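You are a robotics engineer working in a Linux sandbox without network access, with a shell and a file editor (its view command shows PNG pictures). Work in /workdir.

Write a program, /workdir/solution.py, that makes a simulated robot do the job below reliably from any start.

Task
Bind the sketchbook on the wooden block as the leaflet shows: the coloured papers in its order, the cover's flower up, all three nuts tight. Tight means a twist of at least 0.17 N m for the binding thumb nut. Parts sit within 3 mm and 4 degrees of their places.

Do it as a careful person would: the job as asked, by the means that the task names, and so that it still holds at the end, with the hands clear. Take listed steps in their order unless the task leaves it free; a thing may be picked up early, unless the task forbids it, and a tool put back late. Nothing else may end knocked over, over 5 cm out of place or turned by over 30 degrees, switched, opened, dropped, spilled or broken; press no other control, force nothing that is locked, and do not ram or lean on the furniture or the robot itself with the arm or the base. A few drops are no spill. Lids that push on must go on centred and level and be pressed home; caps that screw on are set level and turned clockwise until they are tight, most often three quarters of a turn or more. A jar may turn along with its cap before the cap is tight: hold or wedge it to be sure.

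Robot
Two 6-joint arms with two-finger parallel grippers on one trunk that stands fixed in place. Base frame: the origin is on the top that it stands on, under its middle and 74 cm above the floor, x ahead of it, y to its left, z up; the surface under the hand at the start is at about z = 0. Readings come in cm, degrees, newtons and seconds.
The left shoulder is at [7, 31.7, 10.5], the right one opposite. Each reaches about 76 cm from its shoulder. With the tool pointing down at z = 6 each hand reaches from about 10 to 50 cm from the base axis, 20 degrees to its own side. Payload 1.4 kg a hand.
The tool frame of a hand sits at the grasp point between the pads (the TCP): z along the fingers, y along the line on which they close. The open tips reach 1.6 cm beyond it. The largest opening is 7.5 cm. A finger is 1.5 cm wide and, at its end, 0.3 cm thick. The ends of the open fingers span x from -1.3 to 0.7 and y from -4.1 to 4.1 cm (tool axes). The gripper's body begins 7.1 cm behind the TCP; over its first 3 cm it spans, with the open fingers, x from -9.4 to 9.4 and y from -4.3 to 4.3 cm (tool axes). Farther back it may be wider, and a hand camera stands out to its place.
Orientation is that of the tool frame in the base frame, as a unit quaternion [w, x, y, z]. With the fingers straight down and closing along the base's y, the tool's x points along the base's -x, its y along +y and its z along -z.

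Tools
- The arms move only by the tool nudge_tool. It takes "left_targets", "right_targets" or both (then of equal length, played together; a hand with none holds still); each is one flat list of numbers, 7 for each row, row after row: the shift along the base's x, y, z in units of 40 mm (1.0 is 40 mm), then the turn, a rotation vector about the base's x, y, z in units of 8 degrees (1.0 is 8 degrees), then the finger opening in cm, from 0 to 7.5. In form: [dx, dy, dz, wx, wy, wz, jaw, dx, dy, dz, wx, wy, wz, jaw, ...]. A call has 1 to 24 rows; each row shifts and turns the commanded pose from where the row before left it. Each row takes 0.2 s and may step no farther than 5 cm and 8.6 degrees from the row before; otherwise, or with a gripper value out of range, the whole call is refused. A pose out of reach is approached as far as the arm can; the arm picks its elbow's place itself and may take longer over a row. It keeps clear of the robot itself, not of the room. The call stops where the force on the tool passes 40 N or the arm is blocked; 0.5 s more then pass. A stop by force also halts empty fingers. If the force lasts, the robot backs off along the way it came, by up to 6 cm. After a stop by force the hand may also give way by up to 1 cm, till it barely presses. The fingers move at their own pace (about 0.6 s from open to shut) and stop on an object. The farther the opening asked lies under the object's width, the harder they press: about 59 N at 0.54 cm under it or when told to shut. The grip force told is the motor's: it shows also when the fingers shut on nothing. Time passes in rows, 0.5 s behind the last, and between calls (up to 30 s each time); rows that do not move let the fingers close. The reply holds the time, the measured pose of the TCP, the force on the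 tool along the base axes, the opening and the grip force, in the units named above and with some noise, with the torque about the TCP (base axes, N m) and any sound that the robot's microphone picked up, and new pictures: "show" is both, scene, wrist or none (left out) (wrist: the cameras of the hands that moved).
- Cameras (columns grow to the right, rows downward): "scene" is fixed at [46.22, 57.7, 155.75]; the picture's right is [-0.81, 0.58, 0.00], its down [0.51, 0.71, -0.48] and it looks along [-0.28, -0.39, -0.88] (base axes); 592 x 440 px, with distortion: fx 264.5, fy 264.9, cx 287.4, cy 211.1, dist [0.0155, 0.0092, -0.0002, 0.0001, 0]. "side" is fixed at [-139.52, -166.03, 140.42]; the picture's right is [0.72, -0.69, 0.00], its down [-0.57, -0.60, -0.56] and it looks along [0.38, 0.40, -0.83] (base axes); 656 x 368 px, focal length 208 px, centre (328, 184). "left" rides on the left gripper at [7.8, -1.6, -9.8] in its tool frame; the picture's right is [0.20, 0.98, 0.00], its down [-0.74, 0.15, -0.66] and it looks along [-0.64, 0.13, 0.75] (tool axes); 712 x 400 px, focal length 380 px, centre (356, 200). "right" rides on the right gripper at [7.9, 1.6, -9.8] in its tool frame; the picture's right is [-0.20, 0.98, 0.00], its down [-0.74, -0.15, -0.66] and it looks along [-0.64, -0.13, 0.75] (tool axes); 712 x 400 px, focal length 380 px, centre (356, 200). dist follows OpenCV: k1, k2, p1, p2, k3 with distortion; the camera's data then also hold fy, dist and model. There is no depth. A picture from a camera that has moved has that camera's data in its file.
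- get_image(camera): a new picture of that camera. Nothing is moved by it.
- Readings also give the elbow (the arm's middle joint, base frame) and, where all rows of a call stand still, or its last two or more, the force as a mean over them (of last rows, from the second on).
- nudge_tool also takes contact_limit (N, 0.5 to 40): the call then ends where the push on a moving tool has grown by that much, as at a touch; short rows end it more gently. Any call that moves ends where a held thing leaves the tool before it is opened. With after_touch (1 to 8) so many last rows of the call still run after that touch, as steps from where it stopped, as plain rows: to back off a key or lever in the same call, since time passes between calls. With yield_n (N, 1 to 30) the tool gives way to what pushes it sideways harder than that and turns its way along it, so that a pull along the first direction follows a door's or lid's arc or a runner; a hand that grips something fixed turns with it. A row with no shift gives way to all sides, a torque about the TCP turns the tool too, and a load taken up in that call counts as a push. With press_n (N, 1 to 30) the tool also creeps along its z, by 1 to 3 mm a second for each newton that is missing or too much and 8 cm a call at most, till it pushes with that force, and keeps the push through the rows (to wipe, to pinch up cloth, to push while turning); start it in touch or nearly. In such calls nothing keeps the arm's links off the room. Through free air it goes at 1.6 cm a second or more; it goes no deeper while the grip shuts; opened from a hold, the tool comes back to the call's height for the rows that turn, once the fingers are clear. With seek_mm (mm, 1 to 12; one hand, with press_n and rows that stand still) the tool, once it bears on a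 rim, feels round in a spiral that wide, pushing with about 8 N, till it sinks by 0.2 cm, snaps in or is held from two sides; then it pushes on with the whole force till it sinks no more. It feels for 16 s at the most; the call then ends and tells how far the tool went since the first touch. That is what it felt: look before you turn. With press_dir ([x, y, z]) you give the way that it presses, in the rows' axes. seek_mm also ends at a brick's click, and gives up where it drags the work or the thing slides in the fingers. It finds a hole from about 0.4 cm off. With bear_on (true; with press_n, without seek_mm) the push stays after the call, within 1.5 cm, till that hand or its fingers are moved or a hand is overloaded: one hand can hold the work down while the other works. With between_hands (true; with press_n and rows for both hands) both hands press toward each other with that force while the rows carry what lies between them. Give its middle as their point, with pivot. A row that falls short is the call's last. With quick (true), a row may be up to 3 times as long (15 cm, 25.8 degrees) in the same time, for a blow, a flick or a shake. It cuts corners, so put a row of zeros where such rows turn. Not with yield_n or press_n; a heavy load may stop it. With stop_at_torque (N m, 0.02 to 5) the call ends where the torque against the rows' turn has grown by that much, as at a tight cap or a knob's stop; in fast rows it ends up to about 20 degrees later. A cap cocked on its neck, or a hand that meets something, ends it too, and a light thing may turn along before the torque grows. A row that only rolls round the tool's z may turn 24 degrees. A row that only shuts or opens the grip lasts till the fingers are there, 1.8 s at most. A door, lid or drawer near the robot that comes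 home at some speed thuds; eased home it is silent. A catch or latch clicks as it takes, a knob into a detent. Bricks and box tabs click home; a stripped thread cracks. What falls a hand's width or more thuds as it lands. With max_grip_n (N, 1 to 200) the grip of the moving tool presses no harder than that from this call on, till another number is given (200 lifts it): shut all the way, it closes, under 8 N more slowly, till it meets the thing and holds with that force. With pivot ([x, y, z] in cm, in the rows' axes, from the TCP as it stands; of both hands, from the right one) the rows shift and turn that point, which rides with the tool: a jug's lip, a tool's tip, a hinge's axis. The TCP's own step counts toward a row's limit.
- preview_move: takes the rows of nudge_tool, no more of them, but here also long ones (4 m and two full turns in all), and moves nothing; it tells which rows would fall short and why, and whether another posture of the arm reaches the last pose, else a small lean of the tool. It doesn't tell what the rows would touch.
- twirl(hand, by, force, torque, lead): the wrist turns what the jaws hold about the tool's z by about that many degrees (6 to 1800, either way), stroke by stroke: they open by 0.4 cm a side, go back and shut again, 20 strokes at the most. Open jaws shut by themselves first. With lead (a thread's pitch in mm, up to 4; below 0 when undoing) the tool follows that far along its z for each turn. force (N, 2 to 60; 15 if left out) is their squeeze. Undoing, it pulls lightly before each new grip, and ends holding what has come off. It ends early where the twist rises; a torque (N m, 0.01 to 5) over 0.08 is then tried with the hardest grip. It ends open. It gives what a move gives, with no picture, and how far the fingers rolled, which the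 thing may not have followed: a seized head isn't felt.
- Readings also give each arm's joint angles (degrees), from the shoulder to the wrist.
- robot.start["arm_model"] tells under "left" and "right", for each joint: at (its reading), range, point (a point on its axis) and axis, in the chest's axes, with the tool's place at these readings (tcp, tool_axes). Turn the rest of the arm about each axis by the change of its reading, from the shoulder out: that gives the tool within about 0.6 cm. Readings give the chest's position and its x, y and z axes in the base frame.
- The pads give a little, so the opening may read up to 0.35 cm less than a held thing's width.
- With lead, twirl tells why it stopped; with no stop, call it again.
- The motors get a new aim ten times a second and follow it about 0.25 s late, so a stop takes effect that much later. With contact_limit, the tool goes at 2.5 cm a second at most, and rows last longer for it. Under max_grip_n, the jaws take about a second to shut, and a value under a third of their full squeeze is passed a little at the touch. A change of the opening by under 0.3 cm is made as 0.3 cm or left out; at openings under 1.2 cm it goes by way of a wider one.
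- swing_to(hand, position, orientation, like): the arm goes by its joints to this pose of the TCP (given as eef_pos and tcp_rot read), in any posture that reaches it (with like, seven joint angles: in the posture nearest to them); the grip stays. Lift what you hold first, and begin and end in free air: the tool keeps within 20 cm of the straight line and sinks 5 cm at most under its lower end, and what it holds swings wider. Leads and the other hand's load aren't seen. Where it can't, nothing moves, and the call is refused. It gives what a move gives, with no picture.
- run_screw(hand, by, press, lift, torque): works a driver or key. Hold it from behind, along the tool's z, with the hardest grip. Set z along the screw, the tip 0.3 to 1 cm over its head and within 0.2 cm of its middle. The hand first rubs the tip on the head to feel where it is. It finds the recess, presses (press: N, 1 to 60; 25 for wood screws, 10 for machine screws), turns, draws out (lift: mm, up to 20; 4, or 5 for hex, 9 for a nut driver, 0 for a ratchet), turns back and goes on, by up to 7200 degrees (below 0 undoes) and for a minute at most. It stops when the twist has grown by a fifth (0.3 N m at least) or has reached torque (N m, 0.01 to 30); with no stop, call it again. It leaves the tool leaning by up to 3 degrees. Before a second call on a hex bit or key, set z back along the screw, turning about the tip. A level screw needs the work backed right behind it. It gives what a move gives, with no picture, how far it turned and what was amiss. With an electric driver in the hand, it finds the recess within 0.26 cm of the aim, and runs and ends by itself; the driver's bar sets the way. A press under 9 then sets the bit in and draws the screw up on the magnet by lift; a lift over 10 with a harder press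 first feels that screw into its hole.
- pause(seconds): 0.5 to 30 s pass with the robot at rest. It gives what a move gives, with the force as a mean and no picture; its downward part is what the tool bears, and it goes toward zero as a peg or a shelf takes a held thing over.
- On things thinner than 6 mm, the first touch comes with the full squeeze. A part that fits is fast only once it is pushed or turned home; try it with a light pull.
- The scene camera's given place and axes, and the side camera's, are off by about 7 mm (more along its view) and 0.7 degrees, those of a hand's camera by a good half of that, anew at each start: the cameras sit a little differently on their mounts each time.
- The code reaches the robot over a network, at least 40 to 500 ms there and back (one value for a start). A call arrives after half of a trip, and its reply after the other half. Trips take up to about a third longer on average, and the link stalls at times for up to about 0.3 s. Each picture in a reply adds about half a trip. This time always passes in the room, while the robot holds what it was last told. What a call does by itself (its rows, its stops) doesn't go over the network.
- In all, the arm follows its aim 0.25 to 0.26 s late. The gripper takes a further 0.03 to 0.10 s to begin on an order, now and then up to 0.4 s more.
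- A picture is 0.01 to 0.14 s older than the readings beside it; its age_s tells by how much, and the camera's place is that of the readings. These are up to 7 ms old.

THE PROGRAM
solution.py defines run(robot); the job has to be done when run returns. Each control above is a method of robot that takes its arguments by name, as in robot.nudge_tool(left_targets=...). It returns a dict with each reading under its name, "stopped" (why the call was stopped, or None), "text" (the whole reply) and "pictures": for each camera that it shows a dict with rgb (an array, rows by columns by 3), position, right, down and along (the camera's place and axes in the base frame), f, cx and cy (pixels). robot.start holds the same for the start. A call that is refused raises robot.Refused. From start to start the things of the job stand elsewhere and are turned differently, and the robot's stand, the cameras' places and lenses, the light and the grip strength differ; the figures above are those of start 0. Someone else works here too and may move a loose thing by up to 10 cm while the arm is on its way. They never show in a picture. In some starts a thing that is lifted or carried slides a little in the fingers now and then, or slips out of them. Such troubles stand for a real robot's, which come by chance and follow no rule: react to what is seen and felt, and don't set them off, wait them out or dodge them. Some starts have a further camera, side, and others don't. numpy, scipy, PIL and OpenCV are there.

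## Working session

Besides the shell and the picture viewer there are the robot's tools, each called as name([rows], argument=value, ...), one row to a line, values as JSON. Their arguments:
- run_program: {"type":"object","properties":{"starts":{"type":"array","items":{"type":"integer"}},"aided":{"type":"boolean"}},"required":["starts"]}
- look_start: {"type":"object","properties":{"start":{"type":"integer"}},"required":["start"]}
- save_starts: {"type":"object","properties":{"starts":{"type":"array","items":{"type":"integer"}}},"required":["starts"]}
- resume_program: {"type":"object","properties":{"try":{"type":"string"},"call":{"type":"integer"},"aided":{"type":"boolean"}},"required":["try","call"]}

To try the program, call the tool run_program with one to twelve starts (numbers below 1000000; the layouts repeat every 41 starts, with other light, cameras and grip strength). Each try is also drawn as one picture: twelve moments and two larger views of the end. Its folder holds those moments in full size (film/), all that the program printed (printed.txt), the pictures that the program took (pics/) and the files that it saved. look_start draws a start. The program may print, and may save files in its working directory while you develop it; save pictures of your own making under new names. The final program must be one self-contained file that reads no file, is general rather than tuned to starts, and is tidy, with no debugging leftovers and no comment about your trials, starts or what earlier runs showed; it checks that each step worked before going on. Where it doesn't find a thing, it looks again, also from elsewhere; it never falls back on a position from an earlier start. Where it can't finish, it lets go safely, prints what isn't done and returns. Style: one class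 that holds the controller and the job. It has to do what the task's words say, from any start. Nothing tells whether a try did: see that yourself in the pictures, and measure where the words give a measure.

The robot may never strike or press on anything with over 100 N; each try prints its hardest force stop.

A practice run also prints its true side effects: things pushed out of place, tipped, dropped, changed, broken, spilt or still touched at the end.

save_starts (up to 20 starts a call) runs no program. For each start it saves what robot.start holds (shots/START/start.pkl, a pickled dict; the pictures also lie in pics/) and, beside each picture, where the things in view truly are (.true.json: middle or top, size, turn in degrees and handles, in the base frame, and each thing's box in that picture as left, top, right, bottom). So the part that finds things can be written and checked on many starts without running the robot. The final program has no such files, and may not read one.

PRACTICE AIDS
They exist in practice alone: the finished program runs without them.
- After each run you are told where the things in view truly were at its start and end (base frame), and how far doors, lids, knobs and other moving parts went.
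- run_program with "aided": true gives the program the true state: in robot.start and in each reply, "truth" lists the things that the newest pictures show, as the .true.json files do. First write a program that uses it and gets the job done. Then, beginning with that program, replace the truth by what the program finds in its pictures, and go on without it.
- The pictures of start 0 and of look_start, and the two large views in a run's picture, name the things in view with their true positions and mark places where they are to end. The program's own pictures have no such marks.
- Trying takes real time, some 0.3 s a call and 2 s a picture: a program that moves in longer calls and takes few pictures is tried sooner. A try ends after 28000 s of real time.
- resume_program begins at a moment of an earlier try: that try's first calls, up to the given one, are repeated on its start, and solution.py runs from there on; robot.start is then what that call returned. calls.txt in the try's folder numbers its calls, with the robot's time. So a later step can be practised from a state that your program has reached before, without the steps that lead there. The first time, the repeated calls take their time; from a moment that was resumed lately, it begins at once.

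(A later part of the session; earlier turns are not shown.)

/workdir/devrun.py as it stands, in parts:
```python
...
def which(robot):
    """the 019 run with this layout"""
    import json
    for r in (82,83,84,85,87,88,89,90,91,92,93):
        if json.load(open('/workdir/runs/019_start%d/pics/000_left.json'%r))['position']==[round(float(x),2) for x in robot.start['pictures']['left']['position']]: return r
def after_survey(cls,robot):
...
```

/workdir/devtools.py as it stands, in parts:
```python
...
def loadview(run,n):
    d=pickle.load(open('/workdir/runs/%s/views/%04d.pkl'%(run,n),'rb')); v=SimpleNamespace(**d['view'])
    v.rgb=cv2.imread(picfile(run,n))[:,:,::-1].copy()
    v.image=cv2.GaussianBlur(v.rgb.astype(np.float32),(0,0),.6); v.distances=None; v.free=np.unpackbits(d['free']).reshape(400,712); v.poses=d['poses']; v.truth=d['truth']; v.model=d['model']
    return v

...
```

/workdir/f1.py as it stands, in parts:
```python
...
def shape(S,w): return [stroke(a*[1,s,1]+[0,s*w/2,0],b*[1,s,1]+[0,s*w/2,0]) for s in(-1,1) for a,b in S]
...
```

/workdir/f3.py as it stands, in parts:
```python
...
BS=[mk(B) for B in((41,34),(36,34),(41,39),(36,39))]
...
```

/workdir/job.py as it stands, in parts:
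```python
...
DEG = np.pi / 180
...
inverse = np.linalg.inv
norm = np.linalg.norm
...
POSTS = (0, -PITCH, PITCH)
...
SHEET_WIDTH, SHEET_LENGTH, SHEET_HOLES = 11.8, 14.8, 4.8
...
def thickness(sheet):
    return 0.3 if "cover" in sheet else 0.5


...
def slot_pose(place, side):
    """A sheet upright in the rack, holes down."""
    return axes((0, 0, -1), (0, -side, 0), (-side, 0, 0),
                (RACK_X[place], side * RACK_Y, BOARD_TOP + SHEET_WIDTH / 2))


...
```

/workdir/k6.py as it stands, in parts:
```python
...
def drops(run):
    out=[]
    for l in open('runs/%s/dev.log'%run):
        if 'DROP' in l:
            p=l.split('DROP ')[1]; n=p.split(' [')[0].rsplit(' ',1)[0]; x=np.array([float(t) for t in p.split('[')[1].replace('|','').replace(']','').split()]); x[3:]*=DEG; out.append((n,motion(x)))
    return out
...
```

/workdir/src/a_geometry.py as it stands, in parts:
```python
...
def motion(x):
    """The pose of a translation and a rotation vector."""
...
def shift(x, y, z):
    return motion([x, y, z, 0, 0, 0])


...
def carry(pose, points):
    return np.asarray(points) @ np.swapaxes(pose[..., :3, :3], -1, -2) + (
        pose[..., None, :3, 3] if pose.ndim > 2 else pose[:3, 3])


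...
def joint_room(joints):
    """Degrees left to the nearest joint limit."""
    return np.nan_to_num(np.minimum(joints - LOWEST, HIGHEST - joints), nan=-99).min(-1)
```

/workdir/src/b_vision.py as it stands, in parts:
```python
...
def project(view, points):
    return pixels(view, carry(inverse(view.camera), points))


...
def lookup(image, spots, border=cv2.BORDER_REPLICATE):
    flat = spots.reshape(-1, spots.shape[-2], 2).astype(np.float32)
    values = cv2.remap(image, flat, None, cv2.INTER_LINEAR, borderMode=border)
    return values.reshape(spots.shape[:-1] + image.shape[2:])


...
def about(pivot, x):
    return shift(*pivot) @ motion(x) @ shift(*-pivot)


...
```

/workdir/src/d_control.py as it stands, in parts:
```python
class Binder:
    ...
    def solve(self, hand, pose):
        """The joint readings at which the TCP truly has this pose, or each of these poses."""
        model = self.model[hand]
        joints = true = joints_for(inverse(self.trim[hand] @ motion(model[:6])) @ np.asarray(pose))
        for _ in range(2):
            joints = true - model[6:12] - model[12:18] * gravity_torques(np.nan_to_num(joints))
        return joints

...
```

```bash
cd /workdir; cat f3.py | head -30; cat f4.py | head -30; grep -h "through left 6" runs/019_*/dev.log | awk '{print $13,$14,$15,$16,$17}' | sed 's/T.*//' | sort | uniq -c | sort -rn | head -40
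```

```text
import pickle,itertools
from devtools import *
st=pickle.load(open('shots/0/start.pkl','rb'))
def mk(B):
    b=Binder(Fake(st)); 
    for h in FOOT: b.model[h][:3]=np.array(FOOT[h])-[B[0],B[1],0]; b.model[h][12:18]=0
    return b
BS=[mk(B) for B in((41,34),(36,34),(41,39),(36,39))]
def G(x,y,a,flip=False): return shift(x,y,0)@turn(z=a)@axes((0,1,0),(0,0,1),(1,0,0))@turn(z=180*flip)
def hb(h,M,op): B=hand_balls(h,op); return carry(M,B[:,:3]),B[:,3]
def sep(a,b): return (norm(a[0][:,None]-b[0],axis=2)-a[1][:,None]-b[1]).min()
if __name__=='__main__':
  for b in BS: b.poses['bar']=SEAT
  print('left picks')
  for gx,gy,a in((-4.1,4.5,-30),(-4.3,5.8,-30),(-4.3,5.8,-37),(-4.3,5.8,-45),(-4.6,6.2,-40)):
    out=[]
    for b in BS:
        r=[];c=[]
        for n in SLOTS:
            M=b.poses[n]@G(gx,gy,a); q=b.solve(LEFT,M); r.append(joint_room(q)); c.append(b.clearance(LEFT,q[None],2.4,without=[n])[0] if r[-1]>-90 else -9)
        out.append('%.0f/%.1f'%(min(r),min(c)))
    print((gx,gy,a),out)
  print('right places')
  for flip in(0,1):
   for gy,a in itertools.product((-3,-4.5,-5.8),(15,25,35)):
    out=[]; g=G(-5.0,gy,a,flip)
    for b in BS:
        r=[];c=[]
        for z,tilt in((6.6,6),(8,6),(12,6),(12,0)):
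            M=shift(2.7,0,z)@turn(y=tilt)@shift(-4.8,0,0)@g; q=b.solve(RIGHT,M); r.append(joint_room(q)); c.append(b.clearance(RIGHT,q[None],.8,without=['block'])[0] if r[-1]>-90 else -9)
from f3 import *
def setq(b,h,q):
    M=shift(*FOOT[h])@link_frames(q)[6]; x,y,z,w=Rotation.from_matrix(M[:3,:3]).as_quat(); b.state=dict(b.state); b.state[h+'_eef_pos']=M[:3,3]; b.state[h+'_tcp_rot']=[w,x,y,z]
def who(b,h,q,op,without=(),load=None):
    o=RIGHT if h==LEFT else LEFT; c,r=b.balls(h,q[None],op,load); c=c[0]; best=[]
    for n in list(b.poses)+['keep']:
        if n in without: continue
        d=distances(KEEP_OUT if n=='keep' else placed(b.poses[n],b.shapes[n]),c)-r; d[:3]=99; best.append((d.min().round(1),n,int(d.argmin())))
    c2,r2=b.balls(o,b.joints(o)[None],b.opening[o],None); d=norm(c[:,None]-c2[0],axis=2)-r[:,None]-r2; i=np.unravel_index(d.argmin(),d.shape); best.append((d.min().round(1),'arm%d'%i[1],int(i[0])))
    return ' '.join('%s:%.1f(%d)'%(n,d,i) for d,n,i in sorted(best)[:4])
if __name__=='__main__':
  for b in BS:
    b.poses['bar']=SEAT
    # watch pose search
    res=[]
    for cx,cy,cz in itertools.product((0,2,4),(0,2),(33,)):
      for a in range(0,360,10):
        cam=shift(cx,cy,cz)@turn(z=a)@turn(x=180); M=cam@inverse(MOUNT[LEFT]); q=b.solve(LEFT,M)
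        if joint_room(q)>5: res.append((cx,cy,a,int(joint_room(q))))
    print([r for r in res if r[1]==0])
  for gy,a in((-3,25),(-4.5,20),(-4.5,25),(-4.5,35),(-5.8,15)):
    print(gy,a)
    for b in BS[:2]:
        setq(b,LEFT,[45,0,82,85,-40,-90])
        for z,tilt in((6.3,5),(12,5)):
            M=shift(2.7,0,z)@turn(y=tilt)@shift(-4.8,0,0)@G(-5,gy,a); q=b.solve(RIGHT,M); print('  ',z,who(b,RIGHT,q,.8))
      4 F[2. 1. 1.] 
      3 F[2. 1. 2.] 
      3 F[ 2. -0. 1.] 
      3 F[ 0. 0. -1.] 
      3 F[ 0. -0. -2.] 
      2 F[3. 2. 1.] 
      2 F[3. 1. 2.] 
      2 F[3. 1. 1.] 
      2 F[2. 0. 1.] 
      2 F[1. 0. 0.] 
      2 F[-0. 1. -1.] 
      2 F[ 2. 1. -1.] 
      2 F[ 1. 1. -1.] 
      2 F[ 1. 0. -2.] 
      2 F[ 1. -0. 1.] 
      1 F[2. 1. 0.] 
      1 F[1. 2. 1.] 
      1 F[1. 1. 2.] 
      1 F[1. 1. 1.] 
      1 F[1. 1. 0.] 
      1 F[-2. 1. -2.] 
      1 F[-2. -2. -4.] 
      1 F[-2. -1. -1.] 
      1 F[-1. 1. -2.] 
      1 F[-1. 1. -1.] 
      1 F[-1. -1. 0.] 
      1 F[-1. -0. -3.] 
      1 F[-1. -0. -2.] 
      1 F[-0. 1. 1.] 
      1 F[-0. 0. -2.] 
      1 F[-0. 0. -0.] 
      1 F[-0. -1. -0.] 
      1 F[-0. -0. -2.] 
      1 F[-0. -0. -1.] 
      1 F[ 2. 1. -2.] 
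      1 F[ 2. -1. 2.] 
      1 F[ 2. -1. 1.] 
      1 F[ 2. -0. -1.] 
      1 F[ 1. 1. -0.] 
      1 F[ 1. 0. -1.] 
```

```bash
cd /workdir; cat > m1.py <<'E'
from f4 import *
for way in [((0,0),(1.9,1),(3.8,2),(6,11),(10,18),(15.5,30)),((0,0),(4,0),(7,0),(9.5,0),(12,0),(15.5,30)),((0,0),(3,2),(6,3),(9.5,4),(12,15),(15.5,30))]:
  print(way)
  for n in SLOTS:
    P=slot_pose(*SLOTS[n]); foot=carry(P,[SHEET_WIDTH/2,0,0])
    W=[shift(0,0,up)@about(foot,[0,0,0,0,-lean*DEG,0])@P@LEFT_GRASP for up,lean in way]
    r=np.array([joint_room(b.solve(LEFT,W)) for b in BS]); q=BS[0].solve(LEFT,W[3])
    print('  ',n[:6],r.min(0).round(),q.round())
E
python3 m1.py
```

```text
((0, 0), (1.9, 1), (3.8, 2), (6, 11), (10, 18), (15.5, 30))
   blue p [24. 21. 17. 20. 18. 19.] [-23. -12. 108.  59. -28.  64.]
   back c [22. 19. 16. 22. 20. 22.] [-20.  -3. 101.  59. -29.  67.]
   brown  [19. 16. 14. 22. 22. 24.] [-18.   5.  92.  61. -30.  70.]
   yellow [15. 12.  9. 20. 21. 26.] [-16.  14.  81.  64. -31.  72.]
   front  [38. 35. 32. 37. 35. 34.] [ 38.  -4. 103.  51.  21. -50.]
   green  [35. 32. 29. 35. 35. 36.] [ 34.   3.  95.  53.  23. -54.]
   white  [30. 27. 24. 33. 34. 37.] [ 30.  11.  86.  55.  25. -57.]
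   pink p [24. 21. 18. 29. 31. 37.] [ 27.  20.  75.  59.  26. -60.]
((0, 0), (4, 0), (7, 0), (9.5, 0), (12, 0), (15.5, 30))
   blue p [24. 15.  8.  2. -4. 19.] [-19.   3.  84.  80. -33.  67.]
   back c [22. 13.  6. -0. -7. 22.] [-17.  13.  73.  82. -33.  69.]
   brown  [ 19.  10.   3.  -4. -12.  24.] [-15.  23.  59.  87. -34.  72.]
   yellow [ 15.   5.  -3. -12. -99.  26.] [-14.  37.  38.  96. -34.  73.]
   front  [38. 29. 22. 16. 10. 34.] [ 33.   9.  78.  72.  29. -52.]
   green  [35. 25. 18. 12.  5. 36.] [ 29.  18.  67.  76.  30. -56.]
   white  [ 30.  21.  13.   4. -99.  37.] [ 26.  29.  51.  83.  31. -59.]
   pink p [ 24.  13.  -3. -99. -99.  37.] [ 24.  nan  nan  nan  32. -61.]
((0, 0), (3, 2), (6, 3), (9.5, 4), (12, 15), (15.5, 30))
   blue p [24. 19. 13.  7. 12. 19.] [-21.  -2.  90.  75. -31.  66.]
   back c [22. 18. 12.  5. 13. 22.] [-18.   7.  80.  77. -32.  69.]
   brown  [19. 15. 10.  3. 13. 24.] [-16.  17.  69.  80. -32.  71.]
   yellow [15. 11.  6. -3. 11. 26.] [-14.  28.  53.  86. -33.  73.]
   front  [38. 34. 28. 21. 28. 34.] [ 34.   4.  84.  67.  26. -51.]
   green  [35. 31. 25. 18. 27. 36.] [ 31.  13.  74.  70.  28. -55.]
   white  [30. 26. 21. 13. 24. 37.] [ 28.  22.  62.  75.  29. -58.]
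   pink p [24. 20. 13.  0. 20. 37.] [ 25.  34.  43.  83.  30. -61.]
```

```bash
cd /workdir; cat > m2.py <<'E'
from devtools import *
import re,sys
def samples(runs):
    for run in runs:
        L=open('runs/%s/dev.log'%run).read().split('\n')
        for i,l in enumerate(L):
            m=re.match(r' *(\d+) sight (\w+ (?:paper|cover)) \S+ \d+ at \[([^]]*)\]',l)
            if m and 'locate right' in L[i-1]:
                x=np.array([float(t) for t in m[3].replace('|','').split()]); x[3:]*=DEG
                yield run,m[2],motion(x),loadview(run,int(m[1]))
def spots(view,pose,thick,pts):
    eye=carry(inverse(pose),view.camera[:3,3]); P=np.array(pts,float); P=np.concatenate([P,np.full(P.shape[:-1]+(1,),np.sign(eye[2])*thick/2)],-1)
    return lookup(view.image,project(view,carry(pose,P)))
def holeness(view,pose,thick,side):
    g=np.stack(np.meshgrid(np.linspace(-.6,.6,13),np.linspace(-.6,.6,13)),-1).reshape(-1,2)
    c=spots(view,pose,thick,[g+[side*SHEET_HOLES,y] for y in POSTS])
    m=np.median(c,1,keepdims=True)
    return np.percentile(norm(c-m,axis=2)/(norm(m,axis=2)+30),88,axis=1)
def label(view,pose):
    g=np.stack(np.meshgrid(np.linspace(-3.5,2.5,21),np.linspace(-4,4,21)),-1).reshape(-1,2)
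    c=spots(view,pose,.3,[g])[0]; r=spots(view,pose,.3,[[(x,y) for x in np.linspace(-5,4,10) for y in (-6.7,6.7)]])[0]
    m=np.median(r,0); return np.percentile(norm(c-m,axis=1)/(norm(m)+30),80)
if __name__=='__main__':
  ims=[]
  for run,n,P,v in samples(['019_start%d'%r for r in (82,84,87,89,91)]):
    print(run[-2:],n[:6],holeness(v,P,thickness(n),1),holeness(v,P,thickness(n),-1),'%.2f'%label(v,P))
    if run[-2:]=='82' and n[:4] in('back','whit','fron','brow'): ims.append(v.rgb[:,:,::-1])
  cv2.imwrite('m.png',np.vstack([np.hstack(ims[:2]),np.hstack(ims[2:4])]))
E
python3 m2.py
```

```text
84 back c [0.08 0.39 0.02] [0.15 0.02 0.16] 0.44
84 white  [0.05 0.44 0.42] [0.38 0.02 0.14] 0.44
84 yellow [0.07 0.38 0.21] [0.41 0.02 0.14] 0.47
84 pink p [0.07 0.36 0.38] [0.42 0.02 0.14] 0.98
84 blue p [0.07 0.08 0.14] [0.51 0.02 0.17] 0.58
84 green  [0.07 0.46 0.02] [0.11 0.02 0.29] 0.47
84 brown  [0.06 0.33 0.25] [0.42 0.02 0.13] 0.67
84 front  [1.01 0.27 0.13] [0.37 0.17 0.01] 0.83
87 back c [0.17 0.22 0.43] [0.05 0.03 0.01] 0.39
87 white  [0.04 0.25 0.25] [0.04 0.02 0.01] 0.45
87 yellow [0.11 0.21 0.42] [0.02 0.02 0.01] 0.42
87 pink p [0.06 0.07 0.05] [0.02 0.01 0.1 ] 0.44
87 blue p [0.06 0.4  0.44] [0.02 0.01 0.01] 0.42
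87 green  [0.05 0.27 0.24] [0.05 0.02 0.01] 0.47
87 brown  [0.1  0.21 0.05] [0.06 0.54 0.  ] 0.48
87 front  [0.02 0.01 0.07] [0.3  0.02 0.03] 0.46
89 back c [0.25 0.26 0.24] [0.02 0.02 0.43] 0.09
89 white  [0.25 0.27 0.27] [0.01 0.06 0.18] 0.18
89 yellow [0.27 0.25 0.31] [0.01 0.01 1.  ] 0.09
89 pink p [0.33 0.29 0.31] [0.01 0.04 0.44] 0.18
89 blue p [0.29 0.29 0.27] [0.01 0.05 0.37] 0.19
91 back c [0.24 0.22 0.25] [0.03 0.03 0.29] 0.07
91 white  [0.24 0.28 0.22] [0.01 0.06 0.24] 0.21
91 yellow [0.23 0.23 0.26] [0.01 0.04 0.23] 0.20
91 pink p [0.22 0.28 0.28] [0.01 0.09 0.33] 0.21
91 blue p [0.22 0.22 0.23] [0.01 0.02 0.27] 0.24
91 green  [0.28 0.33 0.28] [0.01 0.13 0.39] 0.27
91 brown  [0.26 0.26 0.26] [0.02 0.07 0.13] 0.24
91 front  [0.25 0.2  0.22] [0.02 0.02 0.48] 1.59Traceback (most recent call last):
  File "/workdir/m2.py", line 28, in <module>
    cv2.imwrite('m.png',np.vstack([np.hstack(ims[:2]),np.hstack(ims[2:4])]))
                                   ~~~~~~~~~^^^^^^^^^
    return _nx.concatenate(arrs, 1, dtype=dtype, casting=casting)
           ~~~~~~~~~~~~~~~^^^^^^^^^^^^^^^^^^^^^^^^^^^^^^^^^^^^^^^
ValueError: need at least one array to concatenate
```

View /workdir/m.png

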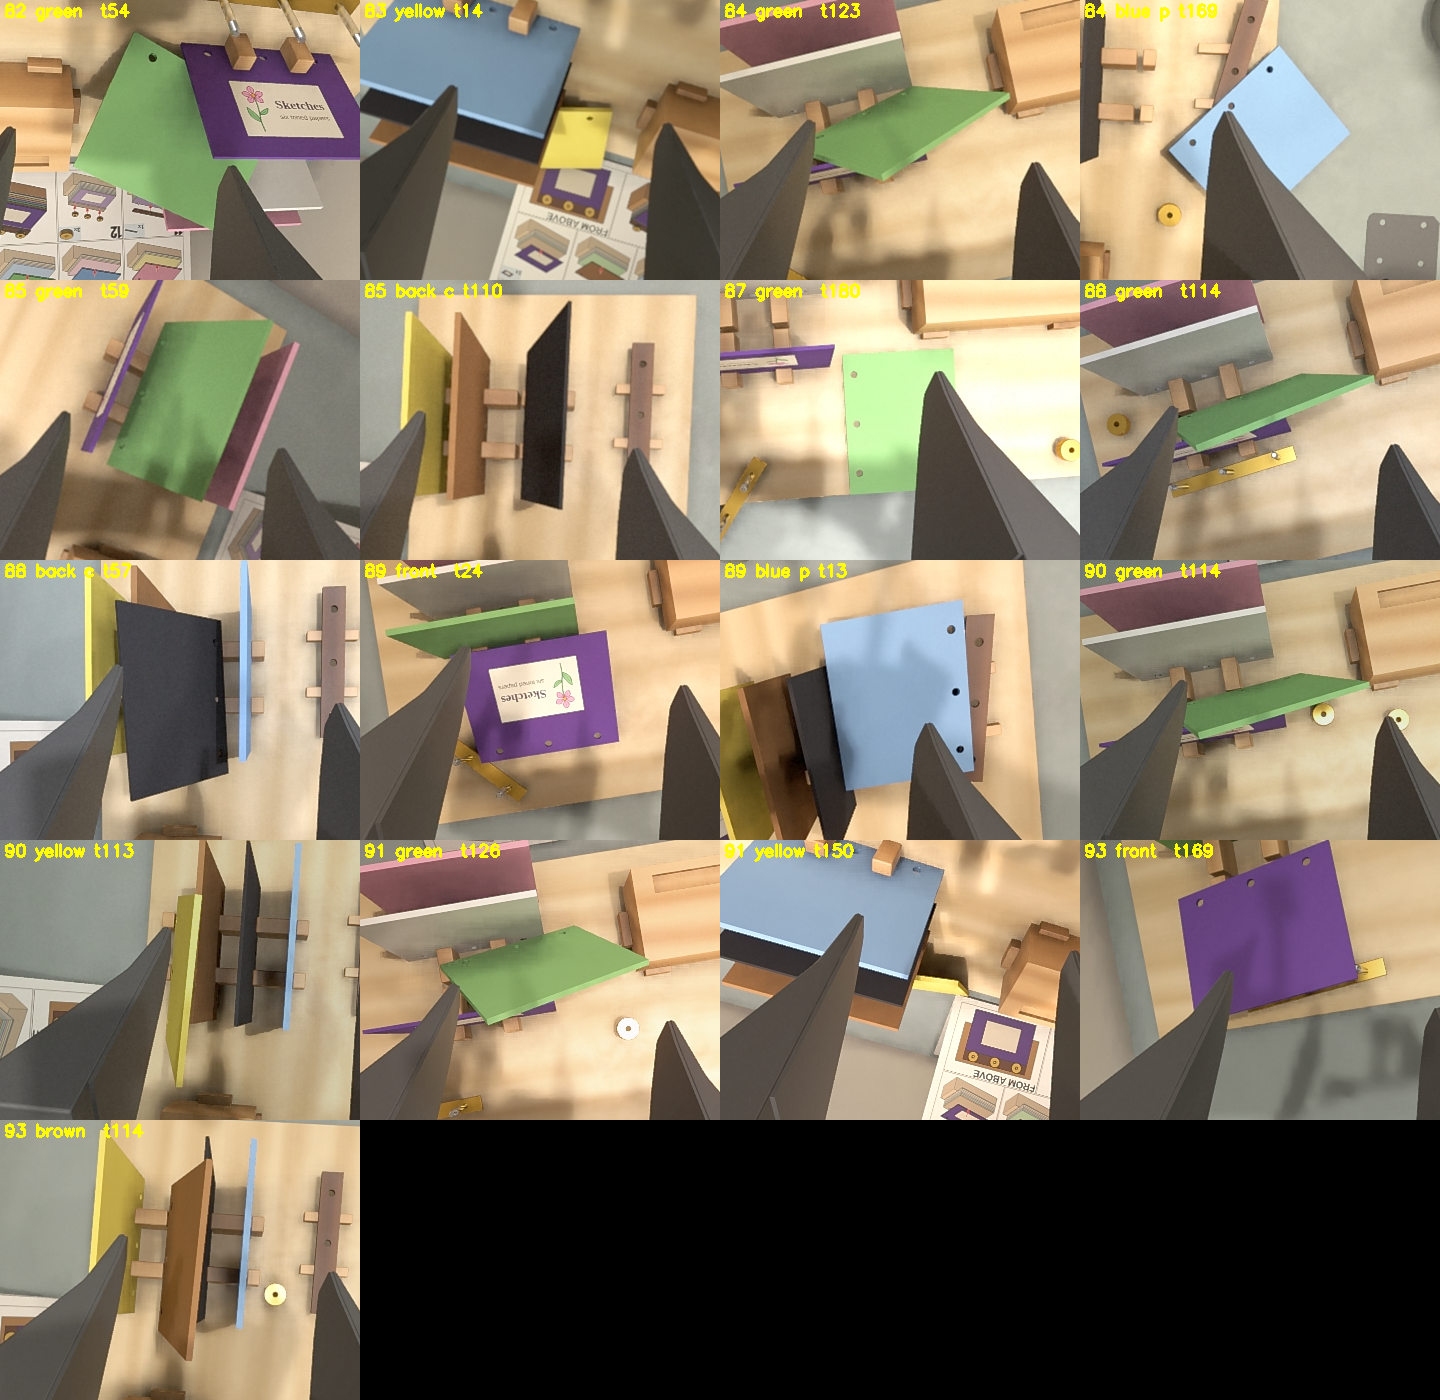

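```bash
cd /workdir; sed -i "s/(82,84,87,89,91)/(91,)/; s/run\[-2:\]=='82'/run[-2:]=='91'/" m2.py; python3 m2.py >/dev/null; for r in 84 87 89 91; do ls runs/019_start$r/pics/*.png | wc -l; ls runs/019_start$r/views | wc -l; done; ls runs/019_start84/pics | head -20
```

```text
237
205
224
193
88
84
206
202
000_left.json
000_left.png
000_right.json
000_right.png
000_scene.json
000_scene.png
000_side.json
000_side.png
004_left.json
004_left.png
006_left.json
006_left.png
009_left.json
009_left.png
011_left.json
011_left.png
014_left.json
014_left.png
016_left.json
016_left.png
```

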